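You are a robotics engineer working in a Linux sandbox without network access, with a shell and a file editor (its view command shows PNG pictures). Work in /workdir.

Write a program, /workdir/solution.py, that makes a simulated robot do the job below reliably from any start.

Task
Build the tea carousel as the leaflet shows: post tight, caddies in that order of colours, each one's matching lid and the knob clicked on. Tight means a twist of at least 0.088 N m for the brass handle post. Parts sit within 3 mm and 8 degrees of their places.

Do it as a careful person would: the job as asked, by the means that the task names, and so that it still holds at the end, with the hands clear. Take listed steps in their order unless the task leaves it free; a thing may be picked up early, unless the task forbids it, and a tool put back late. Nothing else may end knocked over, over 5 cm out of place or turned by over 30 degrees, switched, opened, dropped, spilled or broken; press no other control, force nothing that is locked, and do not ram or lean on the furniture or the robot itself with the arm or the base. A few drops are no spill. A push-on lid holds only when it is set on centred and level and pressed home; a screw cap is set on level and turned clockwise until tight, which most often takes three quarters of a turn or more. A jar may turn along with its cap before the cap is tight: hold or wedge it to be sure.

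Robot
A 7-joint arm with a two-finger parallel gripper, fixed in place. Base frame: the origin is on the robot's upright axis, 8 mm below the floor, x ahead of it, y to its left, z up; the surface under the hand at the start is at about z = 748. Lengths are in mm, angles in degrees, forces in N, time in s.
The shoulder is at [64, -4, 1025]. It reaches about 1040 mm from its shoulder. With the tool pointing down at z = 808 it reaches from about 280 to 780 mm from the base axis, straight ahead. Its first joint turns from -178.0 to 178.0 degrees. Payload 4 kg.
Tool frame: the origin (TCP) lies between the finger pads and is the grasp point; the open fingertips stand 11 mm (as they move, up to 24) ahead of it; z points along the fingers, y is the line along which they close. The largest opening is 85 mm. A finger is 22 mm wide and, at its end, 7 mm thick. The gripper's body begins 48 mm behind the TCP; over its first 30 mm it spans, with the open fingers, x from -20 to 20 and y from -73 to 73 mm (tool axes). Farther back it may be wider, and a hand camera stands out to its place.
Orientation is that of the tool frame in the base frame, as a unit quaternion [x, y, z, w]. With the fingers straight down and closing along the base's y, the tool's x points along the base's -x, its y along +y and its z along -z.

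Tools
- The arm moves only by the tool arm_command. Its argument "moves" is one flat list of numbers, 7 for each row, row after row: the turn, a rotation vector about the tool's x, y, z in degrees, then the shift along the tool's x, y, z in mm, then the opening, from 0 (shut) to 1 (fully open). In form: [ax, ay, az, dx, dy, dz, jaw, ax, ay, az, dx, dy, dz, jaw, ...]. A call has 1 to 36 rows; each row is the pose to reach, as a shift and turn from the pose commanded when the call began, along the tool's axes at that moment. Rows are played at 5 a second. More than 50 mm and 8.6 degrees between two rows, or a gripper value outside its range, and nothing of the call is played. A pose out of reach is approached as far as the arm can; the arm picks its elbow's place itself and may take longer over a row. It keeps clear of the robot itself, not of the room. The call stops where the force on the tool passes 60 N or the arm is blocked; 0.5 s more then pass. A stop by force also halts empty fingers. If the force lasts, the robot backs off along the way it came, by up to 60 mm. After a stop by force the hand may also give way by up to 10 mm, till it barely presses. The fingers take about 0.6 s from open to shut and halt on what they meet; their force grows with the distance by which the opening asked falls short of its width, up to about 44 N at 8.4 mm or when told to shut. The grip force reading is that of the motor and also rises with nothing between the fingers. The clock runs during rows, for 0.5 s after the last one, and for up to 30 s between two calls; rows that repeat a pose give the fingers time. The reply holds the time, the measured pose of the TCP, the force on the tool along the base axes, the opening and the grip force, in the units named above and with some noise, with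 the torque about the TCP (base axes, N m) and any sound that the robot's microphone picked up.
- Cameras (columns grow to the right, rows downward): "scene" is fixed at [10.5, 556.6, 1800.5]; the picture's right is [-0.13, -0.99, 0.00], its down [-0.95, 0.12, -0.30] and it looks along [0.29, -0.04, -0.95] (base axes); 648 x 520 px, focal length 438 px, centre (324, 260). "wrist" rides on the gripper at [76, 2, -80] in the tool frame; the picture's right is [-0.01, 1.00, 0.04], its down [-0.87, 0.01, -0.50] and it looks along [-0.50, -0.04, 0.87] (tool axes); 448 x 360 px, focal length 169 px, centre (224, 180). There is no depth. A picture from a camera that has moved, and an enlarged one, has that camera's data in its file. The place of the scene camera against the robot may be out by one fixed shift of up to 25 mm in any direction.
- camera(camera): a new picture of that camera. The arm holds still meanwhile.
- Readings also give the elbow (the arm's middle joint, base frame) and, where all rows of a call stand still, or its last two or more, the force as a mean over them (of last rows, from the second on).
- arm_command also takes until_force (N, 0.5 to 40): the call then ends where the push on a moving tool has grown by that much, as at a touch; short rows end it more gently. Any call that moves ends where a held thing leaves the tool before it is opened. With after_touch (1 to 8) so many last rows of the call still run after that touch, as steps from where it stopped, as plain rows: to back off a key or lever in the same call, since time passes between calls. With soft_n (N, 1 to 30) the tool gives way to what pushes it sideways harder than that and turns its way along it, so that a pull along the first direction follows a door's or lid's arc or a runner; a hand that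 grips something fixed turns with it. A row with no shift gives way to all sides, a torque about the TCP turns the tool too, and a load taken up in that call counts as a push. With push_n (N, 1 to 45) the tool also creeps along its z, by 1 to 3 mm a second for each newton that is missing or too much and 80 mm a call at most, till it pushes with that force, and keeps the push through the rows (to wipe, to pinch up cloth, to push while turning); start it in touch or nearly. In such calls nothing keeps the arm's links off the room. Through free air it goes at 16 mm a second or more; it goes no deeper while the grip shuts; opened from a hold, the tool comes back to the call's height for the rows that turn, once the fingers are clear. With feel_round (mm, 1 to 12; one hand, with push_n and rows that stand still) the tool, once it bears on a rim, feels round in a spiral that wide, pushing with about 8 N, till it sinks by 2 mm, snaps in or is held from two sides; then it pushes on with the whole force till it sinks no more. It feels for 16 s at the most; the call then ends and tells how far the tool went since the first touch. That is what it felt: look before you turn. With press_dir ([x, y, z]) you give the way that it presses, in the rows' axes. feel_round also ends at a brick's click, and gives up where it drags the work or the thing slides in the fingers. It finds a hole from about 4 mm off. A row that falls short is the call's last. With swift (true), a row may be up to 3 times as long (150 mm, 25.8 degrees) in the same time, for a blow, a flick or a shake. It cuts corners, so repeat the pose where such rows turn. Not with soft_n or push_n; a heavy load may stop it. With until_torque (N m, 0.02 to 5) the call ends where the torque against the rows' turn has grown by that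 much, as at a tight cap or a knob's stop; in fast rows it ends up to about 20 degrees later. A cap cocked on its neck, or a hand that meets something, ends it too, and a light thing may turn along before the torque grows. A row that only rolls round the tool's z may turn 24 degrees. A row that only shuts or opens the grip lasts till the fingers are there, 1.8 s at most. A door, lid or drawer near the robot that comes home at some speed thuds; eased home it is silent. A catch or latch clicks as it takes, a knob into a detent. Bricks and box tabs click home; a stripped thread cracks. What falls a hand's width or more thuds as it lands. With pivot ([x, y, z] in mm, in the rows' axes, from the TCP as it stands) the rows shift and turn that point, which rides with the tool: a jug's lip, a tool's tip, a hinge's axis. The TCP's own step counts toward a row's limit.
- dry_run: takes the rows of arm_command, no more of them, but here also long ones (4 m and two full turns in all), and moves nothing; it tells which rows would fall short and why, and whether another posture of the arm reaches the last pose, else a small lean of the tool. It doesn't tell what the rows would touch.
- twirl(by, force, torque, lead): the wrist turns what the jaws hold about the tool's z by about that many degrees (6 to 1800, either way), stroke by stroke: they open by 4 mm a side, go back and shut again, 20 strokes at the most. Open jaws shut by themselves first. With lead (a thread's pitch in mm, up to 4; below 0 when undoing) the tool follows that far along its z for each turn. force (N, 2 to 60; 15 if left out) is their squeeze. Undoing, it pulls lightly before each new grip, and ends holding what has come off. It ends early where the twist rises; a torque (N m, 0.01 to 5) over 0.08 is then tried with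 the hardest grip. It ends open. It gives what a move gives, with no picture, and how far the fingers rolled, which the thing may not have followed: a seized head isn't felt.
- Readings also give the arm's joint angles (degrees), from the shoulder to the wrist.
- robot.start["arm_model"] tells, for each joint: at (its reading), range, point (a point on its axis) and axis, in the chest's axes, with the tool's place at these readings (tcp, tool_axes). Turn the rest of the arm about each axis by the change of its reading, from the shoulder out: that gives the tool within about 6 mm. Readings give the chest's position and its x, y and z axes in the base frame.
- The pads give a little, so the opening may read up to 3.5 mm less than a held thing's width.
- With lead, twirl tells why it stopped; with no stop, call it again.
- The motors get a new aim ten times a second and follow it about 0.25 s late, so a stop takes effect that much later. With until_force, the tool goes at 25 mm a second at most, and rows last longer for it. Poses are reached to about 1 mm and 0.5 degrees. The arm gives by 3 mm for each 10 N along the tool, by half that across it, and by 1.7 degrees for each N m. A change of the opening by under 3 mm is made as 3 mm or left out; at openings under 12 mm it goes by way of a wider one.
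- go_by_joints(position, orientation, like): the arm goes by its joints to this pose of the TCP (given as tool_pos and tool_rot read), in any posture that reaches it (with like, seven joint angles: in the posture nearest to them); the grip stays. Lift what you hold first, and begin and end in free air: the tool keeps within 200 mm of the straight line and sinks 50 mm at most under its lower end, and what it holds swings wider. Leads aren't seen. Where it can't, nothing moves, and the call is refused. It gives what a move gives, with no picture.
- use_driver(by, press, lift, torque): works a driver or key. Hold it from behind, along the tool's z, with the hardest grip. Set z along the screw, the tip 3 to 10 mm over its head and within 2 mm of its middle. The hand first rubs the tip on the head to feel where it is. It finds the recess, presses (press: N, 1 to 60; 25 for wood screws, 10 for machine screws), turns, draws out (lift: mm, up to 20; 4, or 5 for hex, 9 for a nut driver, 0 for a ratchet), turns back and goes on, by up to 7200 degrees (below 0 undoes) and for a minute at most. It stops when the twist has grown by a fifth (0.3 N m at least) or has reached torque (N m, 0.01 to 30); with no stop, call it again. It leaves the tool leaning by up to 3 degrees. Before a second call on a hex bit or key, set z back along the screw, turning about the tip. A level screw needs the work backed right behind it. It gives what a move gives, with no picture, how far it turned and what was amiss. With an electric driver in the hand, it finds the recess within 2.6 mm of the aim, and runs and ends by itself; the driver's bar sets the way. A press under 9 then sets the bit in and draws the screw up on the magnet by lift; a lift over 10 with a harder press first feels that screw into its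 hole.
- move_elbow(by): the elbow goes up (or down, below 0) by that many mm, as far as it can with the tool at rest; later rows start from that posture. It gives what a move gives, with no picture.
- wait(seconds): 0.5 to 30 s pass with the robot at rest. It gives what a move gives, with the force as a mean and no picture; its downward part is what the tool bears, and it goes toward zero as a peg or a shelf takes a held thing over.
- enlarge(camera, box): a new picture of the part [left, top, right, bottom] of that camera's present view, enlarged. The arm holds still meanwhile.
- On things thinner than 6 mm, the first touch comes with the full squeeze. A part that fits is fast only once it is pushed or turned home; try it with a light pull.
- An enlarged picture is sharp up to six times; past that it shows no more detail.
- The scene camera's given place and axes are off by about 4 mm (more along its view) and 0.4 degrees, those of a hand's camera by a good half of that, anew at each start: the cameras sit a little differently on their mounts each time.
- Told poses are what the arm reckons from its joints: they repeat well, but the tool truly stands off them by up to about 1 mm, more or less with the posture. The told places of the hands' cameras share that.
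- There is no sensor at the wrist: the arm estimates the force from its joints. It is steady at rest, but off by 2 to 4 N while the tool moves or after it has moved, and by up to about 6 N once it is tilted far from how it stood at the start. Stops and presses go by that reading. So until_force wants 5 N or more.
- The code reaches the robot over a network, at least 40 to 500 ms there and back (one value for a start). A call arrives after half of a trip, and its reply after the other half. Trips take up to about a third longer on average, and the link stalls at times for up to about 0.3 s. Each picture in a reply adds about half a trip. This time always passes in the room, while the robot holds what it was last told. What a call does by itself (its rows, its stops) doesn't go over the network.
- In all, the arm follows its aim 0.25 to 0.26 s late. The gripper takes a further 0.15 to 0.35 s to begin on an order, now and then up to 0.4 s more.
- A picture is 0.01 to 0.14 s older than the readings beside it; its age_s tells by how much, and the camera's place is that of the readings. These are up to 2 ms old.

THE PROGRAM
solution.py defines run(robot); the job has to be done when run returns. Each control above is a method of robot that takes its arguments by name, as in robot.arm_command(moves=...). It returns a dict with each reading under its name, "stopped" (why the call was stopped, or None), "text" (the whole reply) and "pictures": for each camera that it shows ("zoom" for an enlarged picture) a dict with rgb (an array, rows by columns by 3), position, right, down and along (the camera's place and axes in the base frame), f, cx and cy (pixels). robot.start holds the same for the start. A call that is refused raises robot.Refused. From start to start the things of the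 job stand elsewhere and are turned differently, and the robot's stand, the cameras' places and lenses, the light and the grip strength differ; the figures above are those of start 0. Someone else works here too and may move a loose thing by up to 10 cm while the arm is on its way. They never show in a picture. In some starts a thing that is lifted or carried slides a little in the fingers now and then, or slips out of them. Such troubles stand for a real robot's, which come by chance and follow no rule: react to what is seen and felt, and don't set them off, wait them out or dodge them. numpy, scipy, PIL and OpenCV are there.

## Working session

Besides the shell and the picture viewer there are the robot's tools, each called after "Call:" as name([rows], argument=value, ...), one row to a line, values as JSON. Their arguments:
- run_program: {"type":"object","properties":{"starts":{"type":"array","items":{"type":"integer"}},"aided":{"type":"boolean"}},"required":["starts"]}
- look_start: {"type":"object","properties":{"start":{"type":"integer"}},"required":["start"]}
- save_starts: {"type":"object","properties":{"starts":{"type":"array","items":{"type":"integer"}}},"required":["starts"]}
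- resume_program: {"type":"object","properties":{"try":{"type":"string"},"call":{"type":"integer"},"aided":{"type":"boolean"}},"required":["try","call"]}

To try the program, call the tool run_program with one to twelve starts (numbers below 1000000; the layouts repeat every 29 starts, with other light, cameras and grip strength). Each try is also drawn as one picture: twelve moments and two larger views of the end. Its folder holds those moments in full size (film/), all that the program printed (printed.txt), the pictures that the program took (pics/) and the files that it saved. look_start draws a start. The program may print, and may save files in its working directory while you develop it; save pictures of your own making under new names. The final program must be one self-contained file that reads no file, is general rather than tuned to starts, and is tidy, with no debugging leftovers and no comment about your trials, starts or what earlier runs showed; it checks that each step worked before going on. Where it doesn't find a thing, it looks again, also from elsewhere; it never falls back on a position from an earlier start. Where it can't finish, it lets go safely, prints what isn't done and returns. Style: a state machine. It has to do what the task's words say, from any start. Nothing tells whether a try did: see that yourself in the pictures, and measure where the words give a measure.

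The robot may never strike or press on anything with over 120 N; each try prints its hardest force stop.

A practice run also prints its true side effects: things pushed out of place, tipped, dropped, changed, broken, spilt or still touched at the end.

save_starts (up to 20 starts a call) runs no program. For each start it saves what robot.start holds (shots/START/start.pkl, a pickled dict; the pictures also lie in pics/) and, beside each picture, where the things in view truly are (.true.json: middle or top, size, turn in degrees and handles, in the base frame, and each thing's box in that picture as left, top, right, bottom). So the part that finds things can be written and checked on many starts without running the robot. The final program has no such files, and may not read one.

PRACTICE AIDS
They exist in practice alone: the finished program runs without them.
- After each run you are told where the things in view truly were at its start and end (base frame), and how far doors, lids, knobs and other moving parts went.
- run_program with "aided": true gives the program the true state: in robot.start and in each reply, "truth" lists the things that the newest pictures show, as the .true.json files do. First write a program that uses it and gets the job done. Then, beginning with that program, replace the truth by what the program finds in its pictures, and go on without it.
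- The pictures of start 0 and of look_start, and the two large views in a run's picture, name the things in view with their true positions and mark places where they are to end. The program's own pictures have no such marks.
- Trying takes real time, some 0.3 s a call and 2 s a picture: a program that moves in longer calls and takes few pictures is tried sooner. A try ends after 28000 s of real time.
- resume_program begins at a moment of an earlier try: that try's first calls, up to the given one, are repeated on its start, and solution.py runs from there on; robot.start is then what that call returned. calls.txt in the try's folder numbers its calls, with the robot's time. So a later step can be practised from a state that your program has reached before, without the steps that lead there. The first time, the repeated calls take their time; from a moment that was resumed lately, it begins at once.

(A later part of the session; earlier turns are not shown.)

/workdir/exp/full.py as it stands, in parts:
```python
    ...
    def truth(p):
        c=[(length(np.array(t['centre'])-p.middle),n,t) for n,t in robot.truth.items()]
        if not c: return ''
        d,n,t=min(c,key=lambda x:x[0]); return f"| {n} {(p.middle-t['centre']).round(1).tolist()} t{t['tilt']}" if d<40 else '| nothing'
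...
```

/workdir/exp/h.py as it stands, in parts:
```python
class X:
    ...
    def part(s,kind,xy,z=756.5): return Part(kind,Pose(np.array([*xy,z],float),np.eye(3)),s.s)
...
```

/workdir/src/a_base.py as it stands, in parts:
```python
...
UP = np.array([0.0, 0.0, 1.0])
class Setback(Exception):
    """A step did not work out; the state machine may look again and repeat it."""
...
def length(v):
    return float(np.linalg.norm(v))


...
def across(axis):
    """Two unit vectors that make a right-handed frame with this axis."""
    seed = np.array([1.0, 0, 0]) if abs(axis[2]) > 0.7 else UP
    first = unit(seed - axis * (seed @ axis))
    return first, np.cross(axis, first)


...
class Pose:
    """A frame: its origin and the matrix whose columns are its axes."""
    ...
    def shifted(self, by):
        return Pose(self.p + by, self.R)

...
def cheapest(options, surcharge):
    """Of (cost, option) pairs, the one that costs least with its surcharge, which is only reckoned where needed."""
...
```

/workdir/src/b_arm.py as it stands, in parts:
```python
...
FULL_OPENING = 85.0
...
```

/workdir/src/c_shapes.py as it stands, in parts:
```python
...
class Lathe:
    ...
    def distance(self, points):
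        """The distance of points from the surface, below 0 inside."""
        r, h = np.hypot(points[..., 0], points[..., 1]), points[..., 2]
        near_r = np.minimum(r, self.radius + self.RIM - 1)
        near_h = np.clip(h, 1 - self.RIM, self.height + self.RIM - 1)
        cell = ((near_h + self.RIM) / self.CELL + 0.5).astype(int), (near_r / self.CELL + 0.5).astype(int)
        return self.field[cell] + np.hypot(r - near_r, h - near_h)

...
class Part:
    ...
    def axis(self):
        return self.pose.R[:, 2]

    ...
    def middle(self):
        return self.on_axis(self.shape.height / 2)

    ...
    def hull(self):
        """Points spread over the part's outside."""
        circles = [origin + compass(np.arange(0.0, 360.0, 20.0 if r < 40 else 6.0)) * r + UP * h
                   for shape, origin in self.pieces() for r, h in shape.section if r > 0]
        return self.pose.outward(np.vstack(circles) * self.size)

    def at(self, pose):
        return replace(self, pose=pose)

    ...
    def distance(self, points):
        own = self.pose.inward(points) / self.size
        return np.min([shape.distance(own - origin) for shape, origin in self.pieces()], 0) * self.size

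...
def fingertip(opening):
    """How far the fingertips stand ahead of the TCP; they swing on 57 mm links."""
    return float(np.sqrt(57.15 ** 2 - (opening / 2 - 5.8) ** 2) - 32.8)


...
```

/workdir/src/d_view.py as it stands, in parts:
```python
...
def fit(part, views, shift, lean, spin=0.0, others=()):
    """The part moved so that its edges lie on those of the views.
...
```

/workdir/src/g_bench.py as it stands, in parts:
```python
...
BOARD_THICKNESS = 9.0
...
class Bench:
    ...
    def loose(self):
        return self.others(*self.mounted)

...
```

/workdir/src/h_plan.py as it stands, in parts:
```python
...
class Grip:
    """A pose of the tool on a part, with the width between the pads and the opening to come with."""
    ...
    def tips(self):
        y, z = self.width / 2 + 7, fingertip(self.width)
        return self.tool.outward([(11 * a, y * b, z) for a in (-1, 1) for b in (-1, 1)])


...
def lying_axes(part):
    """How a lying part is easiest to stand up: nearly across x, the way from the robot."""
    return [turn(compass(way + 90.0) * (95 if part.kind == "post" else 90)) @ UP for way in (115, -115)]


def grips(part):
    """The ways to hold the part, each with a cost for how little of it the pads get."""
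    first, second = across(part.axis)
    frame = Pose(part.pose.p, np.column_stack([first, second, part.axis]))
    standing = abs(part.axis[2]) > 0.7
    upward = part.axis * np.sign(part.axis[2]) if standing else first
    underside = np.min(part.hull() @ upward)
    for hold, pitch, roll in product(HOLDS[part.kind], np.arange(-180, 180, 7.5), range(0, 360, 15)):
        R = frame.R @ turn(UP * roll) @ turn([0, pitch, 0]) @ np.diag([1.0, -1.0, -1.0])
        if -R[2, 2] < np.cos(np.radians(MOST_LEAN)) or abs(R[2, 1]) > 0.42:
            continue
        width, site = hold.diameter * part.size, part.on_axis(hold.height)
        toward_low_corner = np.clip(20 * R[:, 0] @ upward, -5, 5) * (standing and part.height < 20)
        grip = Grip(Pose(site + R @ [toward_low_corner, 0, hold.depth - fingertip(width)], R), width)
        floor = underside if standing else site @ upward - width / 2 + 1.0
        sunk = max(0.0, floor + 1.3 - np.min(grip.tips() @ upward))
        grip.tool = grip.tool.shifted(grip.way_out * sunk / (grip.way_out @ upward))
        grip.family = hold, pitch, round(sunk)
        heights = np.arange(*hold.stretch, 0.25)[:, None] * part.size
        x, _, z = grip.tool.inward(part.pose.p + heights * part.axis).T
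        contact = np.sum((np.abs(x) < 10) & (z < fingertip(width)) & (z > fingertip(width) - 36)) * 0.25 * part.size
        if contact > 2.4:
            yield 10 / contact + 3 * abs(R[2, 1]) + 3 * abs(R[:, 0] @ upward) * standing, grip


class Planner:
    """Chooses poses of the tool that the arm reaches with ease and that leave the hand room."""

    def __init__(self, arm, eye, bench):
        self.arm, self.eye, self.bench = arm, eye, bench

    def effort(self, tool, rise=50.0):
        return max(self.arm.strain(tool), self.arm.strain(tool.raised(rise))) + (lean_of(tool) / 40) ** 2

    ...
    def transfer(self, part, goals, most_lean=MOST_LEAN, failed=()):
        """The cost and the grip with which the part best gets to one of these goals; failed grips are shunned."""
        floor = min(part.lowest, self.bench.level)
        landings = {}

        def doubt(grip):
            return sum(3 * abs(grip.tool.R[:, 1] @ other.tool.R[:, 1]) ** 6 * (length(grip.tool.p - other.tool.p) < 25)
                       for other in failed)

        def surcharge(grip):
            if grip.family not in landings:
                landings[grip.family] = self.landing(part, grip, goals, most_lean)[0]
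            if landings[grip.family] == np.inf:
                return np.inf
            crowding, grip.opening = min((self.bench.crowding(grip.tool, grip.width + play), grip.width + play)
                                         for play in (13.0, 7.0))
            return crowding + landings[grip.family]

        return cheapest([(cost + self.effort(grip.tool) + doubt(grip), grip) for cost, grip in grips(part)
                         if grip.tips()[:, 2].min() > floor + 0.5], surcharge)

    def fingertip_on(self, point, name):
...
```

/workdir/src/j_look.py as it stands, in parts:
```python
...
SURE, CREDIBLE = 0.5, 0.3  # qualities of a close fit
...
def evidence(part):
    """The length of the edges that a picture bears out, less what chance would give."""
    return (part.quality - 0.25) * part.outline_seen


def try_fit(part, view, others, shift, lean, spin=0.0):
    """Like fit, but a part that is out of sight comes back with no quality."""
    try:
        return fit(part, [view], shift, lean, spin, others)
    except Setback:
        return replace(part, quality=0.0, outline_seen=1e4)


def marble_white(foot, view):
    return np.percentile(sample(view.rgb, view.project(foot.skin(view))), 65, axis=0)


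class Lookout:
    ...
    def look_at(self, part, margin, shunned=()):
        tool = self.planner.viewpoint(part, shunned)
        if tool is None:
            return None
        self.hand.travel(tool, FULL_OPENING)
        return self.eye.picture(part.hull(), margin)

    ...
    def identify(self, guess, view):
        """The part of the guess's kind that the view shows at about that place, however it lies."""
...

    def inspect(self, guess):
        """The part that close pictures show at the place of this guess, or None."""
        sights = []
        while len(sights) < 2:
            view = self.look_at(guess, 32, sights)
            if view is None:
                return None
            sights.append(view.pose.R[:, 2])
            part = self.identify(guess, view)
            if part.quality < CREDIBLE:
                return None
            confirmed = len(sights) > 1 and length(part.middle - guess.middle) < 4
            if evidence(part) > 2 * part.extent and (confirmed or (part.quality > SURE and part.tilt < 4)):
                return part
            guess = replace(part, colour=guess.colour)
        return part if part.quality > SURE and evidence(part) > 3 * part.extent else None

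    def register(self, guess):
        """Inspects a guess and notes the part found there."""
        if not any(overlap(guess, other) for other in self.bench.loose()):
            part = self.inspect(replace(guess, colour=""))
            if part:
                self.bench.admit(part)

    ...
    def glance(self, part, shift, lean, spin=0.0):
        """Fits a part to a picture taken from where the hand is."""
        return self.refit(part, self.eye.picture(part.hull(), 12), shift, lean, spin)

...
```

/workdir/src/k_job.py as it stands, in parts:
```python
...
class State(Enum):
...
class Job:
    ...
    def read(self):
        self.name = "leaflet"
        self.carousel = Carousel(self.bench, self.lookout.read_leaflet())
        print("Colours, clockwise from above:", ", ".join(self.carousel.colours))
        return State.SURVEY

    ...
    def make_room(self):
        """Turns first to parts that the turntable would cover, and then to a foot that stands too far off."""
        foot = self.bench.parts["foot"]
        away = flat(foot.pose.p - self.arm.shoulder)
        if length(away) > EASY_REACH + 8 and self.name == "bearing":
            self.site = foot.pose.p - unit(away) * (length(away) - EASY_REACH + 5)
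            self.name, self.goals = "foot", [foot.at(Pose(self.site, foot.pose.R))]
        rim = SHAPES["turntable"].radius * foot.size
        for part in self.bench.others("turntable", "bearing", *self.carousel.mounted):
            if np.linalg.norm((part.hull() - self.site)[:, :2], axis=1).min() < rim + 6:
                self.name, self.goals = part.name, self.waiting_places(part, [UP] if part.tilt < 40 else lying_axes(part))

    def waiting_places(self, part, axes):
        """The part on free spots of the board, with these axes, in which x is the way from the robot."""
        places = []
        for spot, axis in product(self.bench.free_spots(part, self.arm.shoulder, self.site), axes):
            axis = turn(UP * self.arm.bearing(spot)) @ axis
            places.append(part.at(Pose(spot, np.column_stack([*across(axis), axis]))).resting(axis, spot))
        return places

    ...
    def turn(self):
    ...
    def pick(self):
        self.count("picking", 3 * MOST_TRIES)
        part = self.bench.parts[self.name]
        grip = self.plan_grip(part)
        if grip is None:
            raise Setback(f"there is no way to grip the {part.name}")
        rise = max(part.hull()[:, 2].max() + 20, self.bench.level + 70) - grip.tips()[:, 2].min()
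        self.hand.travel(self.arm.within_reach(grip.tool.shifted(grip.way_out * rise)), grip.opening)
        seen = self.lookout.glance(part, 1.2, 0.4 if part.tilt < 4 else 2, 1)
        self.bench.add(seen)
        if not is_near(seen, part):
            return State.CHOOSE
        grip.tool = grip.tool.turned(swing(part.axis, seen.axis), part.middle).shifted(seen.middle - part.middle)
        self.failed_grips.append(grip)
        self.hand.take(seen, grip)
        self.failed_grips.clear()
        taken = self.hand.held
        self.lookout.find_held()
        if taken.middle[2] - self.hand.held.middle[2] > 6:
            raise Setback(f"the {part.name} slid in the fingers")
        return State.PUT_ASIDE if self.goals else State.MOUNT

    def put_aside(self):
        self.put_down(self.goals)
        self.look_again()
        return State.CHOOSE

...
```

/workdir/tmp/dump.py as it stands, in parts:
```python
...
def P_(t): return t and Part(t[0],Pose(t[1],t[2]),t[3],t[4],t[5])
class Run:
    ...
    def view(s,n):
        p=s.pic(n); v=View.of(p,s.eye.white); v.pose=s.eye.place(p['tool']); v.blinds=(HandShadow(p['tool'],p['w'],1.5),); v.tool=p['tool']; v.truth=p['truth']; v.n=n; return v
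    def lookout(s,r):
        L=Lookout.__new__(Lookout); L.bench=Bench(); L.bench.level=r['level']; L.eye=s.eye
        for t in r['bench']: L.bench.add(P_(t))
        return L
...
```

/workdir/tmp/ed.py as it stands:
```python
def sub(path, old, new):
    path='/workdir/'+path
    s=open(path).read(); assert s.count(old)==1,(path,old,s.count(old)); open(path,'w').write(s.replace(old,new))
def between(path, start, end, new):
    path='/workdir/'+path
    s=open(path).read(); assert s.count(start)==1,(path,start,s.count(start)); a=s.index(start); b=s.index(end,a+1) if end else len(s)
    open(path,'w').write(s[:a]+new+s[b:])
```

```bash
cd /workdir && export OMP_NUM_THREADS=1; cat > tmp/e.py <<'E'
exec(open('/workdir/tmp/ed.py').read())
sub('src/j_look.py','''    def inspect(self, guess):''','''    def settle(self, part, view):
        """A loose part fitted anew as resting on the board or on the bench top, if the view bears that out."""
        ray, around = part.middle - view.pose.p, self.bench.around(part)
        rises = self.bench.level - np.array([0, BOARD_THICKNESS]) - part.lowest
        fits = [try_fit(part.at(part.pose.shifted(ray * rise / ray[2])), view, around, (0.8, 0.8, 0.25),
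                        0.3 if part.tilt < 4 else 1.0, 0.5) for rise in rises if abs(rise) < BOARD_THICKNESS]
        best = max(fits, key=evidence, default=part)
        return replace(best, quality=part.quality) if evidence(best) > 0.8 * evidence(part) else part

    def inspect(self, guess):''')
E
python3 tmp/e.py; cat > tmp/t30.py <<'E'
exec(open('/workdir/tmp/dump.py').read())
from collections import defaultdict
out=defaultdict(list)
for i in sys.argv[1:]:
    R=Run('016_start'+i)
    for r in R.dump:
        if r['res'] and r['res'][5]>.4 and r['held'] is None and P_(r['res']).lowest<r['level']+8 and r['res'][0]!='foot':
            v=R.view(r['n']); p=P_(r['res']); L=R.lookout(r); L.bench.parts.pop(p.name,None); q=L.settle(p,v)
            t=min(v.truth.values(),key=lambda t:length(p.middle-t['centre']))
            if length(p.middle-t['centre'])>12: continue
            off=lambda x: min((x.lowest-r['level'],x.lowest-r['level']+9),key=abs)
            out[p.kind+('' if p.tilt<4 else '_t')].append([off(p),off(q),*(p.middle-t['centre']),*(q.middle-t['centre']),q is p])
            if abs(q.middle[2]-t['centre'][2]+1)>3: print(i,r['n'],p.name,round(p.tilt),np.round(out[p.kind+('' if p.tilt<4 else '_t')][-1],1))
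for k,a in out.items(): a=np.array(a); print(k,len(a),'mean',a.mean(0).round(1),'sd',a.std(0).round(1))
E
(python3 tmp/t30.py 0 2 3 5 > tmp/o1 2>&1 & python3 tmp/t30.py 7 8 9 11 12 > tmp/o2 2>&1; wait); cat tmp/o1 tmp/o2
```

```text
0 61 post 96 [-2.7 -0.1 -0.7  0.3 -1.8 -5.  -0.3 -8.   0. ]
0 63 post 96 [-3.9 -0.1 -0.3 -1.1 -2.8 -1.  -4.8 -7.8  0. ]
0 116 post 95 [ 4.4 -0.4 -2.  -2.4 -3.8 -3.6 -4.8 -8.1  0. ]
0 128 post 97 [ 4.2 -0.   1.5  0.2 -3.5  4.5  1.4 -7.6  0. ]
0 140 post 96 [-4.1 -0.1  0.5  0.6 -3.   3.5  1.7 -7.8  0. ]
0 158 post 95 [-3.2 -0.  -1.   0.2 -2.4 -2.  -0.2 -8.2  0. ]
0 170 post 94 [ 4.2  0.2 -1.5 -0.2 -3.7 -2.9 -0.6 -7.9  0. ]
0 172 post 94 [-4.3 -0.1 -0.5 -1.2 -3.1  0.7 -3.7 -7.8  0. ]
0 176 post 96 [-0.  -0.   2.3  0.4 -7.8  2.3  0.5 -7.8  0. ]
0 178 post 96 [ 0.1 -0.   2.4  0.6 -7.7  2.4  0.6 -7.8  0. ]
0 185 post 94 [ 4.   0.2 -1.8 -0.4 -3.9 -3.1 -0.9 -7.9  0. ]
0 215 post 95 [ 4.4  0.2 -1.6 -0.6 -3.7 -3.  -1.  -8.1  0. ]
0 221 post 94 [ 1.3  0.1  2.1  0.2 -6.8  2.4  0.4 -8.   0. ]
0 223 post 95 [ 1.4 -0.   1.9  0.3 -6.9  2.2  0.4 -8.3  0. ]
0 229 post 95 [-4.4  0.2 -1.6 -0.4 -3.6 -3.1 -1.  -8.2  0. ]
0 260 post 95 [-4.4  0.2 -2.  -0.5 -3.5 -3.3 -1.3 -8.1  0. ]
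2 29 black caddy 1 [-2.8 -0.1 -0.7  0.6 -0.5  0.5  0.2  2.2  0. ]
2 31 yellow caddy 1 [-2.  -0.  -0.3  0.4  0.2  0.2 -0.2  2.2  0. ]
2 33 blue caddy 0 [-2.3 -0.1  0.5  0.5 -0.1  1.  -0.2  2.1  0. ]
2 36 white caddy 1 [-1.6 -0.2 -0.3  0.2  0.6  0.2 -0.2  2.1  0. ]
2 58 post 94 [ 3.6  0.  -0.7  0.2 -2.1 -3.4  0.6 -5.7  0. ]
2 60 post 94 [ 4.2  0.1 -0.3 -0.2 -1.3 -1.6 -2.7 -5.5  0. ]
2 112 post 93 [ 3.9  0.3  0.9  0.3 -1.3  2.6  0.6 -5.2  0. ]
2 124 post 95 [-4.2  0.1 -1.   0.3 -2.3 -2.4 -0.3 -7.1  0. ]
2 141 post 0 [-4.1 -0.  -1.3  0.7 -2.6 -3.1  1.7 -7.5  0. ]
2 143 post 0 [-3.8  0.  -0.9 -0.2 -2.3 -2.5 -0.5 -7.5  0. ]
2 304 blue caddy 0 [-2.2 -0.2  0.5  0.4 -0.1  0.2  1.   2.   0. ]
2 331 black caddy 0 [-2.2 -0.1 -0.2  0.1 -0.1 -0.8  0.5  2.1  0. ]
2 452 red caddy 0 [-2.2 -0.1  0.5  0.1  0.   0.2  0.9  2.2  0. ]
2 454 red caddy 0 [-2.5 -0.2  0.3  0.2 -0.3  0.2  1.   2.1  0. ]
3 67 post 95 [-3.8  0.2 -0.4  0.5 -2.5 -1.2  2.5 -7.7  0. ]
3 69 post 95 [-2.6  0.  -0.4 -0.2 -1.4 -1.3 -2.3 -7.8  0. ]
3 71 post 95 [-3.4  0.2 -0.6  0.5 -2.1 -1.5  2.6 -7.7  0. ]
3 73 post 95 [-2.2  0.  -0.5 -0.5 -1.  -1.5 -2.7 -7.8  0. ]
3 75 post 95 [-3.2  0.1 -0.5  0.3 -1.9 -1.5  2.4 -7.7  0. ]
3 77 post 95 [-2.4  0.1 -0.4 -0.2 -1.2 -1.3 -2.3 -7.8  0. ]
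5 58 post 96 [-3.5 -0.2 -0.1  1.1 -2.  -3.9  2.8 -7.4  0. ]
5 60 post 96 [-2.8  0.1  0.   0.  -1.6 -2.8 -2.2 -7.7  0. ]
turntable 8 mean [-2.1 -0.7 -0.3  0.4 -0.8  0.1  0.3  0.8  0. ] sd [0.3 0.3 0.7 0.4 0.5 0.9 0.4 0.5 0. ]
caddy 50 mean [-2.  -0.2 -0.   0.4 -0.8  0.1  0.3  1.1  0. ] sd [0.3 0.1 0.6 0.4 0.6 0.6 0.5 0.5 0. ]
lid 42 mean [-2.3 -0.2 -0.2  0.2 -1.1  0.   0.   1.   0. ] sd [0.5 0.2 0.6 0.4 0.6 0.7 0.5 0.4 0. ]
bearing 8 mean [-1.8 -0.3 -0.1  0.2 -0.8  0.3  0.1  0.7  0. ] sd [0.3 0.2 0.5 0.5 0.6 0.6 0.5 0.4 0. ]
knob 8 mean [-2.4 -0.2 -0.7  0.2 -1.1 -0.1  0.1  1.1  0. ] sd [0.3 0.1 0.5 0.3 0.5 0.4 0.5 0.3 0. ]
post_t 45 mean [-1.5 -0.1 -0.  -0.2 -2.6 -1.  -0.4 -4.4  0. ] sd [2.9 0.2 1.3 0.8 1.7 2.1 1.7 4.2 0. ]
post 8 mean [-3.2 -0.2 -0.1  0.1 -2.1 -0.6  0.1 -1.3  0. ] sd [0.6 0.1 0.9 0.6 0.6 1.5 0.8 3.6 0. ]
caddy_t 12 mean [-3.  -0.3 -0.   0.3 -1.4 -0.   0.1  1.4  0. ] sd [0.6 0.3 0.6 0.8 0.7 1.7 1.8 0.3 0. ]
7 27 turntable 0 [-3.1 -1.   0.5 -1.6 -0.   1.6 -2.7  2.8  0. ]
7 30 yellow caddy 0 [-2.  -0.2  0.2 -0.9  0.6  0.4 -1.6  2.5  0. ]
7 32 green caddy 0 [-1.9 -0.2  0.5 -0.7  0.7  0.9 -1.2  2.4  0. ]
7 34 black caddy 0 [-2.1 -0.2  0.  -0.6  0.5  0.2 -1.3  2.4  0. ]
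7 36 white caddy 0 [-1.8 -0.2 -0.4 -0.6  0.8 -0.5 -1.1  2.4  0. ]
7 38 blue caddy 0 [-1.6 -0.3 -0.2 -0.6  1.  -0.3 -1.2  2.3  0. ]
7 48 blue lid 0 [-2.3 -0.1 -0.3 -0.3  0.5 -0.2 -1.1  2.6  0. ]
7 50 yellow lid 1 [-1.9 -0.1  0.5 -1.4  0.9  0.7 -2.   2.7  0. ]
7 52 green lid 0 [-3.   0.  -0.4 -0.1 -0.3 -0.5 -0.8  2.7  0. ]
7 58 red lid 0 [-3.  -0.   0.2 -1.8 -0.3  0.4 -1.1  2.7  0. ]
7 62 white lid 21 [-0.7 -0.2  0.1 -2.2  1.6 -0.2 -2.2  2.1  0. ]
7 64 bearing 15 [-1.8 -0.4  2.3 -0.9  0.7  2.  -1.7  2.2  0. ]
7 66 bearing 15 [-1.6 -0.2  1.5 -1.3  0.7  1.1 -1.1  2.1  0. ]
7 68 knob 0 [-2.3 -0.2  1.8 -0.6 -0.1  1.2 -1.4  2.1  0. ]
7 70 post 95 [-2.9 -0.   1.8 -0.6 -0.4  4.8  0.4 -6.5  0. ]
7 72 post 96 [-3.6  0.   1.2 -1.  -0.8  2.6 -3.5 -6.2  0. ]
7 74 red caddy 90 [-3.4 -0.2  2.  -0.6 -0.5  0.  -2.   2.8  0. ]
7 76 red caddy 90 [-2.7 -0.2  1.  -1.1  0.1  0.5 -0.5  2.7  0. ]
7 91 green caddy 0 [-1.8 -0.1  0.8 -1.1  0.8  1.2 -0.8  2.6  0. ]
7 103 green caddy 0 [-1.7 -0.3  0.1 -1.1  0.9  0.3 -1.6  2.3  0. ]
7 126 turntable 0 [-2.2 -0.8  0.8 -1.5  0.6  0.2 -0.6  2.6  0. ]
7 146 post 96 [-2.9 -0.2  0.6 -1.4 -0.1  0.8 -5.1 -6.1  0. ]
7 158 post 96 [-4.1 -0.2  2.1  0.3 -0.4  4.5  3.  -5.2  0. ]
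7 160 post 95 [-2.9 -0.1  1.3 -1.2  0.9  0.  -0.6  3.7  0. ]
7 162 post 95 [-3.   0.2  1.4 -0.7  0.7  2.8  0.1 -5.2  0. ]
7 173 post 0 [-3.9 -0.1  1.8 -0.3 -1.4  0.8 -1.9  2.4  0. ]
7 175 post 0 [-2.6 -0.2  0.5 -1.5 -0.1  1.  -0.6  2.3  0. ]
7 266 knob 0 [-2.2 -0.1  1.5 -0.9  0.   1.  -0.3  2.2  0. ]
7 294 green caddy 0 [-2.  -0.1  0.2 -1.8  0.7  0.8 -1.7  2.6  0. ]
7 314 yellow caddy 0 [-1.8 -0.2  0.4 -0.6  0.8  0.7 -1.   2.4  0. ]
7 334 red caddy 90 [-2.2 -0.4  0.5 -1.9  0.6  0.9 -1.4  2.5  0. ]
7 346 red caddy 89 [-3.8 -0.2  1.8  0.  -0.8  1.  -1.5  2.8  0. ]
7 348 red caddy 90 [-3.4 -0.3  1.4 -0.9 -0.5  0.8 -0.1  2.8  0. ]
7 350 red caddy 90 [-2.1 -0.7  1.2 -0.1  0.8 -2.5 -2.2  2.5  0. ]
7 363 red caddy 0 [-2.3 -0.1  1.  -1.3  0.3  1.6 -1.9  2.5  0. ]
7 365 red caddy 0 [-1.9 -0.2  1.3 -1.6  0.7  1.1 -1.1  2.5  0. ]
7 383 black caddy 0 [-2.2 -0.1  1.2 -1.6  0.4  0.6 -1.3  2.6  0. ]
7 404 white caddy 0 [-1.6 -0.2 -0.6 -1.1  1.  -0.2 -1.1  2.4  0. ]
7 432 blue caddy 0 [-2.1 -0.1 -0.4 -1.3  0.5  0.2 -1.6  2.6  0. ]
7 460 green lid 0 [-2.7 -0.1 -0.4 -1.9 -0.  -0.  -1.2  2.6  0. ]
7 493 yellow lid 0 [-2.  -0.  -0.3 -0.9  0.8 -0.  -1.3  2.7  0. ]
7 528 red lid 0 [-2.5 -0.1  0.8 -2.1  0.2  0.6 -1.3  2.6  0. ]
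7 595 white lid 20 [-1.6 -0.6 -0.1 -1.8  1.4  0.3 -1.5  2.3  0. ]
7 639 blue lid 0 [-2.6 -0.  -0.1 -2.   0.1  0.4 -1.8  2.7  0. ]
8 109 post 95 [-2.5 -0.2 -0.5 -0.2 -0.1 -1.   0.   2.4  0. ]
8 111 post 95 [-2.7 -0.3 -0.4 -0.3 -0.2 -1.5 -0.3  2.5  0. ]
8 124 post 95 [-2.7  0.  -0.1 -0.4 -1.4 -1.5 -0.7 -7.7  0. ]
9 66 post 95 [ 2.6  0.   1.7  0.6 -5.1  3.1  1.3 -7.7  0. ]
9 68 post 97 [ 4.2  0.   0.  -0.8 -3.   1.5 -2.9 -7.1  0. ]
9 138 post 96 [-4.2 -0.2  0.7 -0.6 -2.6  5.1 -2.7 -7.2  0. ]
9 150 post 96 [-4.5 -0.1  0.7  1.3 -2.7  3.2  3.8 -7.2  0. ]
9 152 post 95 [-3.3 -0.   0.  -0.4 -2.1  3.  -1.6 -7.8  0. ]
9 154 post 95 [-3.   0.2  0.1  0.6 -1.7  1.7  1.  -7.6  0. ]
9 166 post 1 [ 3.5 -0.   0.7  1.2 -4.2  1.7  2.5 -7.7  0. ]
11 27 turntable 0 [-2.2 -0.5 -0.3  1.1  0.4  0.1  0.4  2.1  0. ]
11 68 post 97 [-4.4 -0.2  0.8  2.  -1.2  3.9  3.8 -5.7  0. ]
11 70 post 95 [-2.8  0.   0.1  1.9 -0.4  1.8 -0.1 -6.6  0. ]
11 73 red caddy 89 [-3.3  0.1  0.8  1.7 -0.7 -1.7  0.3  2.6  0. ]
11 75 red caddy 90 [-1.5 -0.2 -0.   0.8  0.9  0.2  0.2  2.2  0. ]
11 91 bearing 0 [-2.  -0.1 -0.3  0.9  0.1 -0.4  1.5  2.   0. ]
11 130 post 95 [-3.6 -0.9 -0.1  0.9 -1.2 -4.4 -1.1  2.3  0. ]
11 141 post 0 [-3.1 -0.2 -0.3  1.1 -0.7 -1.6  0.3  2.2  0. ]
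11 143 post 0 [-2.6 -0.4 -0.8  0.7 -0.2 -1.5  1.3  2.1  0. ]
11 310 red caddy 90 [-3.  -0.   0.2  1.4 -0.5 -0.1  1.8  2.4  0. ]
11 322 red caddy 90 [-3.6 -0.5 -0.4  1.8 -1.1 -1.6  0.8  2.2  0. ]
11 324 red caddy 90 [-3.1 -0.1 -0.6  1.1 -0.7 -1.   2.1  2.3  0. ]
11 326 red caddy 90 [-3.  -0.6 -1.   1.1 -0.6 -6.4  0.7  2.2  0. ]
12 29 white caddy 0 [-1.6 -0.3 -0.8 -0.5  1.  -0.5 -1.   2.4  0. ]
12 32 blue caddy 0 [-2.  -0.3 -0.9  0.7  0.6 -1.2 -0.   2.4  0. ]
12 34 red caddy 0 [-2.1 -0.2 -1.   0.4  0.5 -1.  -0.4  2.5  0. ]
12 36 yellow caddy 0 [-1.9 -0.1 -1.1 -0.   0.7 -1.3 -0.7  2.6  0. ]
12 45 red lid 0 [-2.1 -0.2 -1.  -0.1  0.6 -1.1 -0.9  2.5  0. ]
12 47 blue lid 0 [-2.2 -0.1 -0.6 -0.3  0.6 -0.6 -0.8  2.6  0. ]
12 49 green lid 0 [-2.5 -0.2 -1.2  0.5  0.2 -1.3 -0.4  2.5  0. ]
12 53 yellow lid 0 [-1.6 -0.5 -0.8 -0.1  1.  -0.8 -0.5  2.2  0. ]
12 55 white lid 0 [-1.3 -0.3 -0.6 -0.1  1.3 -0.8 -0.5  2.3  0. ]
12 60 knob 0 [-1.8 -0.3 -0.5 -0.5  0.8 -0.1 -1.1  2.2  0. ]
12 62 post 95 [-2.3 -0.1  0.   0.8  0.5  0.  -0.3  2.7  0. ]
12 64 post 95 [-2.2 -0.1 -0.5  0.8  0.6 -0.1  1.1  2.7  0. ]
12 79 post 95 [-2.5 -0.1 -0.5  0.8  0.3 -2.2  0.9 -6.3  0. ]
12 91 post 96 [-1.1 -0.2 -0.4 -0.7  1.9 -0.7 -1.2  2.9  0. ]
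12 93 post 95 [ 2.8  0.  -1.1  0.8 -3.4 -1.6  0.8 -6.2  0. ]
12 148 post 96 [-4.5 -0.2  0.3  0.4 -1.3  3.5  0.1 -5.8  0. ]
12 150 post 94 [-2.9  0.1 -0.8  0.4  0.2 -0.2 -2.4 -5.8  0. ]
12 152 post 95 [-2.9  0.1 -0.4  0.7 -0.   0.6 -0.2 -6.1  0. ]
12 261 knob 0 [-0.9 -0.4 -0.7  0.1  1.6 -0.8  0.3  2.2  0. ]
12 296 red caddy 0 [-0.8 -0.5 -0.9  0.7  1.7 -0.9  0.8  2.1  0. ]
12 315 yellow caddy 0 [-0.9 -0.5 -1.1  0.2  1.6 -1.1  0.3  2.   0. ]
12 379 white caddy 0 [-0.9 -0.5 -0.9 -0.6  1.6 -1.1 -0.7  2.1  0. ]
12 425 red lid 0 [-1.7 -0.3 -0.8  0.1  1.  -0.4 -0.1  2.4  0. ]
12 483 green lid 0 [-1.7 -0.1 -1.3  0.4  0.9 -1.6  0.7  2.5  0. ]
turntable 11 mean [-2.2 -0.8 -0.2 -0.1 -0.1 -0.  -0.4  1.6  0. ] sd [0.4 0.3 0.5 0.9 0.7 0.7 0.9 0.7 0. ]
caddy 56 mean [-1.9 -0.2  0.1  0.1  0.2  0.  -0.1  1.9  0. ] sd [0.4 0.1 0.6 0.8 0.8 0.7 0.9 0.6 0. ]
lid 40 mean [-2.2 -0.3 -0.1  0.1 -0.2 -0.2 -0.   1.8  0. ] sd [0.6 0.2 0.7 0.9 0.9 0.8 0.9 0.6 0. ]
lid_t 8 mean [-1.5 -0.3  0.2 -0.2  0.1  0.3  0.   1.3  0. ] sd [1.3 0.2 0.5 1.3 1.2 0.7 1.6 0.6 0. ]
bearing_t 3 mean [-1.5 -0.2  1.9 -1.1  0.8  1.6 -1.2  2.1  0. ] sd [0.2 0.2 0.3 0.1 0.2 0.4 0.4 0.1 0. ]
knob 10 mean [-2.1 -0.2 -0.   0.2 -0.1 -0.4  0.   1.8  0. ] sd [0.5 0.1 0.9 0.9 1.  0.8 1.2 0.5 0. ]
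post_t 30 mean [-2.4 -0.1  0.3  0.1 -0.9  1.  -0.3 -3.3  0. ] sd [2.  0.2 0.8 0.9 1.4 2.3 1.9 4.3 0. ]
caddy_t 36 mean [-2.5 -0.3  0.1  0.3 -0.4 -0.5 -0.2  1.9  0. ] sd [0.7 0.2 0.7 0.8 0.6 1.3 1.  0.4 0. ]
post 10 mean [-2.2 -0.2 -0.1 -0.1 -1.2 -0.1  0.   0.9  0. ] sd [2.  0.1 0.9 0.8 1.2 1.  1.2 2.9 0. ]
bearing 8 mean [-1.6 -0.3 -0.4  0.  -0.  -0.5 -0.   1.3  0. ] sd [0.3 0.1 0.3 0.6 0.6 0.5 0.9 0.5 0. ]
```

```bash
cd /workdir && export OMP_NUM_THREADS=1; cat tmp/ed.py; cat > tmp/e.py <<'E'
exec(open('/workdir/tmp/ed.py').read())
s=open('src/j_look.py').read(); a=s.index('    def settle('); b=s.index('    def inspect('); open('src/j_look.py','w').write(s[:a]+s[b:])
E
python3 tmp/e.py; cat > tmp/t30.py <<'E'
exec(open('/workdir/tmp/dump.py').read())
from collections import defaultdict
out=defaultdict(list)
for i in sys.argv[1:]:
    R=Run('016_start'+i); prev=None; joint={}
    for r in R.dump:
        if r['res'] and r['res'][5]>.3 and r['held'] is None and P_(r['res']).lowest<r['level']+8 and r['res'][0]!='foot':
            v=R.view(r['n']); p=P_(r['res']); L=R.lookout(r); L.bench.parts.pop(p.name,None); ar=L.bench.around(p)
            t=min(v.truth.values(),key=lambda t:length(p.middle-t['centre']))
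            if length(p.middle-t['centre'])>12: continue
            if r['what']=='id' and prev and prev[0].name==p.name and r['n']-prev[1].n<4:
                q=fit(p,[prev[1],v],2.0,2.0,0.5,ar); joint[p.name]=q
                out['joint '+p.kind].append([*(p.middle-t['centre']),*(q.middle-t['centre']),p.quality*10,q.quality*10])
            elif r['what']=='refit' and p.name in joint and length(joint[p.name].middle-t['centre'])<6:
                q=try_fit(joint[p.name],v,ar,(1.2,1.2,.2),2,1)
                out['glance '+p.kind].append([*(p.middle-t['centre']),*(q.middle-t['centre']),p.quality*10,q.quality*10])
            prev=p,v
for k,a in sorted(out.items()): a=np.array(a); print(k,len(a),'mean',a.mean(0).round(1),'sd',a.std(0).round(1),'minz',a[:,[2,5]].min(0).round(1))
E
(python3 tmp/t30.py 0 2 3 5 > tmp/o1 2>&1 & python3 tmp/t30.py 7 8 9 11 12 > tmp/o2 2>&1; wait); cat tmp/o1 tmp/o2
```

```text
def sub(path, old, new):
    path='/workdir/'+path
    s=open(path).read(); assert s.count(old)==1,(path,old,s.count(old)); open(path,'w').write(s.replace(old,new))
def between(path, start, end, new):
    path='/workdir/'+path
    s=open(path).read(); assert s.count(start)==1,(path,start,s.count(start)); a=s.index(start); b=s.index(end,a+1) if end else len(s)
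    open(path,'w').write(s[:a]+new+s[b:])
glance caddy 4 mean [ 0.1  0.4 -1.  -0.   0.7 -0.7  6.8  6.5] sd [0.3 0.7 0.4 0.2 0.2 0.5 0.6 1.2] minz [-1.5 -1.4]
glance post 17 mean [ 0.8 -0.1 -3.   0.6  0.  -1.3  6.1  5.7] sd [1.5 0.7 2.5 1.2 0.5 0.4 0.7 1. ] minz [-7.8 -1.8]
joint caddy 4 mean [-0.1  0.5 -1.1 -0.1  0.4 -0.7  6.4  5.5] sd [0.3 0.7 0.8 0.4 0.4 0.5 0.5 0.6] minz [-2.5 -1.4]
joint post 16 mean [-0.4 -0.6 -2.  -0.3 -0.2 -1.1  5.7  4.9] sd [0.2 0.8 0.7 0.3 0.5 0.4 0.6 0.3] minz [-3.1 -1.8]
glance bearing 1 mean [ 1.9 -1.2  1.1  1.9 -1.2  1.1  6.2  6.2] sd [0. 0. 0. 0. 0. 0. 0. 0.] minz [1.1 1.1]
glance caddy 8 mean [ 0.1  0.  -0.3  0.1 -0.   0.1  6.7  6.3] sd [0.6 0.9 0.8 0.6 0.9 0.5 0.5 0.5] minz [-1.2 -0.4]
glance lid 2 mean [ 0.5 -0.5  0.2  0.5 -0.5  0.3  7.5  7.3] sd [0.5 1.4 1.2 0.4 1.2 1.6 0.3 0.3] minz [-1.  -1.3]
glance post 10 mean [ 0.2 -0.1 -0.6 -0.  -0.2  0.   5.8  5.6] sd [0.6 0.8 0.9 0.7 0.7 1.  1.2 1.2] minz [-2.6 -2. ]
glance turntable 1 mean [-0.7  0.1 -1.5 -0.6  0.1 -0.7  4.4  4. ] sd [0. 0. 0. 0. 0. 0. 0. 0.] minz [-1.5 -0.7]
joint bearing 1 mean [ 1.5 -1.3  0.7  1.4 -1.2  1.1  6.9  4.5] sd [0. 0. 0. 0. 0. 0. 0. 0.] minz [0.7 1.1]
joint caddy 14 mean [-0.2  0.4  0.2 -0.2  0.4  0.8  6.2  5.6] sd [0.9 0.9 2.4 0.8 0.9 2.3 0.9 1.1] minz [-1.1 -0.3]
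joint lid 3 mean [-0.  -0.2  0.1  0.  -0.2 -0.2  7.3  6.9] sd [0.3 1.5 1.1 0.4 1.3 1.1 0.7 0.3] minz [-1.2 -1.5]
joint post 10 mean [-0.  -0.  -1.   0.1  0.1 -0.1  5.9  5.1] sd [0.7 0.9 1.4 0.7 0.8 1.  0.5 0.9] minz [-3.4 -1.9]
joint turntable 1 mean [-0.5 -0.2 -0.8 -0.6  0.1 -0.5  4.7  4.4] sd [0. 0. 0. 0. 0. 0. 0. 0.] minz [-0.8 -0.5]
```

```bash
cd /workdir && export OMP_NUM_THREADS=1; cat > tmp/e.py <<'E'
exec(open('/workdir/tmp/ed.py').read())
between('src/j_look.py','def try_fit(','def marble_white','''def try_fit(part, view, others, shift, lean, spin=0.0, more_views=()):
    """Like fit, but a part that is out of sight comes back with no quality."""
    try:
        return fit(part, [view, *more_views], shift, lean, spin, others)
    except Setback:
        return replace(part, quality=0.0, outline_seen=1e4)


''')
between('src/j_look.py','    def inspect(self, guess):','    def register','''    def inspect(self, guess):
        """The part that close pictures show at the place of this guess, or None; a tilted one takes two pictures."""
        views = []
        while len(views) < 3:
            view = self.look_at(guess, 32, [earlier.pose.R[:, 2] for earlier in views])
            part = view and self.identify(guess, view)
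            if part is None or part.quality < CREDIBLE:
                return None
            if evidence(part) > 2 * part.extent:
                if part.quality > SURE and part.tilt < 4:
                    return part
                if views and length(part.middle - guess.middle) < 7:
                    agreed = try_fit(part, view, self.bench.around(part), 2, 2, 0.5, views[-1:])
                    if agreed.quality > CREDIBLE:
                        return agreed
            views.append(view)
            guess = replace(part, colour=guess.colour)
        return part if part.quality > SURE and evidence(part) > 3 * part.extent else None

''')
sub('src/k_job.py','''        seen = self.lookout.glance(part, 1.2, 0.4 if part.tilt < 4 else 2, 1)
''','''        shift, lean = (1.2, 0.4) if part.tilt < 4 else ((1.2, 1.2, 0.2), 2)
        seen = self.lookout.glance(part, shift, lean, 1)
''')
sub('src/h_plan.py','''class Planner:''','''def end_grips(part):
    """The ways to hold a lying part from end to end, for when it has rolled against something."""
    if abs(part.axis[2]) < 0.25 and part.height < FULL_OPENING - 15:
        for way, lean in product((1, -1), np.arange(-52.5, 53, 7.5)):
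            y, z = part.axis * way, turn(part.axis * lean) @ -across(part.axis)[0]
            tool = Pose(part.middle + z * (2 - fingertip(part.height)), np.column_stack([np.cross(y, z), y, z]))
            yield 5.0, Grip(tool, part.height, ("ends", way))


class Planner:''')
sub('src/h_plan.py','''        return cheapest([(cost + self.effort(grip.tool) + doubt(grip), grip) for cost, grip in grips(part)
                         if grip.tips()[:, 2].min() > floor + 0.5], surcharge)''','''        return cheapest([(cost + self.effort(grip.tool) + doubt(grip), grip)
                         for cost, grip in (*side_grips(part), *end_grips(part))
                         if grip.tips()[:, 2].min() > floor + 0.5], surcharge)''')
sub('src/h_plan.py','''def grips(part):
    """The ways to hold the part, each''','''def side_grips(part):
    """The ways to hold the part across its axis, each''')
sub('src/k_job.py','''        if grip is None:
            raise Setback(f"there is no way to grip the {part.name}")
''','''        if grip is None:
            return self.clear_round(part)
''')
sub('src/k_job.py','''    def put_aside(self):''','''    def clear_round(self, part):
        """Turns to the nearest loose neighbour of a part that leaves the hand no room."""
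        gaps = {other: other.distance(part.hull()).min() for other in self.bench.loose() if other is not part}
        for other in sorted(gaps, key=gaps.get):
            goals = self.waiting_places(other)
            if gaps[other] < 60 and self.planner.transfer(other, goals)[1]:
                self.name, self.goals = other.name, goals
                return State.PICK
        raise Setback(f"there is no way to grip the {part.name}")

    def put_aside(self):''')
sub('src/k_job.py','''self.waiting_places(part, [UP] if part.tilt < 40 else lying_axes(part))''','''self.waiting_places(part)''')
sub('src/k_job.py','''    def waiting_places(self, part, axes):
        """The part on free spots of the board, with these axes, in which x is the way from the robot."""
        places = []
''','''    def waiting_places(self, part, axes=()):
        """The part on free spots of the board, as it rests or with these axes, in which x is the way from the robot."""
        places, axes = [], axes or ([UP] if part.tilt < 40 else lying_axes(part))
''')
E
python3 tmp/e.py; cat exp/dev.py; cat build.py
```

```text
import json, pickle, time, traceback
DEV_MODEL={'at': [46.62, 15.32, -1.07, 87.85, 0.19, 76.88, 132.27], 'range': [[-175.0, 175.0], [-126.0, 126.0], [-175.0, 175.0], [2.0, 145.0], [-175.0, 175.0], [-117.0, 117.0], [-175.0, 175.0]], 'point': [[60.0, 0.0, -128.4], [63.9, -3.7, 0.0], [106.7, 32.3, 202.9], [140.2, 77.0, 405.8], [272.0, 231.5, 358.4], [341.2, 307.9, 334.2], [340.8, 308.1, 166.8]], 'axis': [[0.0, 0.0, 1.0], [-0.7269, 0.6868, 0.0], [-0.1815, -0.1921, -0.9645], [-0.7391, 0.6735, 0.005], [-0.655, -0.7205, 0.2278], [-0.7397, 0.673, 0.0018], [0.0019, -0.0006, 1.0]], 'slides': [False, False, False, False, False, False, False], 'tcp': [340.5, 308.2, 24.7], 'tool_axes': [[-1.0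, 0.0005, 0.0019], [0.0005, 1.0, 0.0006], [-0.0019, 0.0006, -1.0]]}
class Spy:
    """dev only: logs every call"""
    def __init__(s, robot):
        s.r=robot; s.start=robot.start; s.Refused=robot.Refused; s.n=0; s.log=open('log.txt','w'); s.last=robot.start; s.meta={}
        s.start.setdefault('arm_model',DEV_MODEL); s.truth={}; s.note(s.start)
    def note(s,r):
        for t in r.get('truth',[]) or []: s.truth[t['name']]=t
    def say(s,*a):
        print('#',*a,file=s.log,flush=True)
    def __getattr__(s,name):
        f=getattr(s.r,name)
        def g(**k):
            try: r=f(**k)
            except s.Refused as e:
                s.n+=1; print(s.n,name,'REFUSED',e,file=s.log,flush=True); raise
            s.n+=1; s.note(r)
            kk={a:(len(b)//7 if a=='moves' else (np.round(b,2).tolist() if not isinstance(b,(str,bool)) else b)) for a,b in k.items()}
            if 'tool_pos' in r:
                s.last=r
                extra=[l for l in r['text'].split('\n') if l.split(':')[0] not in ('t','tool_pos','tool_rot','force','mean force','moment','gripper_width','gripper_force','joint angles','elbow','chest position','chest axes',"joints allow a turn about the tool's z of")]
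                print(s.n,name[:5],kk,'t',r['t'],'p',r['tool_pos'],'F',r.get('mean force',r['force']),'M',r['moment'],'w',r['gripper_width'],r['gripper_force'],'q',[round(q) for q in r['joint angles']],extra or '',file=s.log,flush=True)
            elif r['pictures']:
                s.meta[s.n]=dict(cam=k['camera'],pos=s.last['tool_pos'],rot=s.last['tool_rot'],w=s.last['gripper_width'],truth=r.get('truth'))
                json.dump(s.meta,open('meta.json','w'))
                print(s.n,name,kk,file=s.log,flush=True)
            else: print(s.n,name,kk,r['text'],file=s.log,flush=True)
            return r
        return g
import sys,glob
parts=[open(f).read() for f in sorted(glob.glob('/workdir/src/*.py'))]
if len(sys.argv)>1:
    parts+= [open('/workdir/exp/dev.py').read()]+[open(f).read() for f in sys.argv[1:]]
open('/workdir/solution.py','w').write(''.join(parts).rstrip()+'\n')
```

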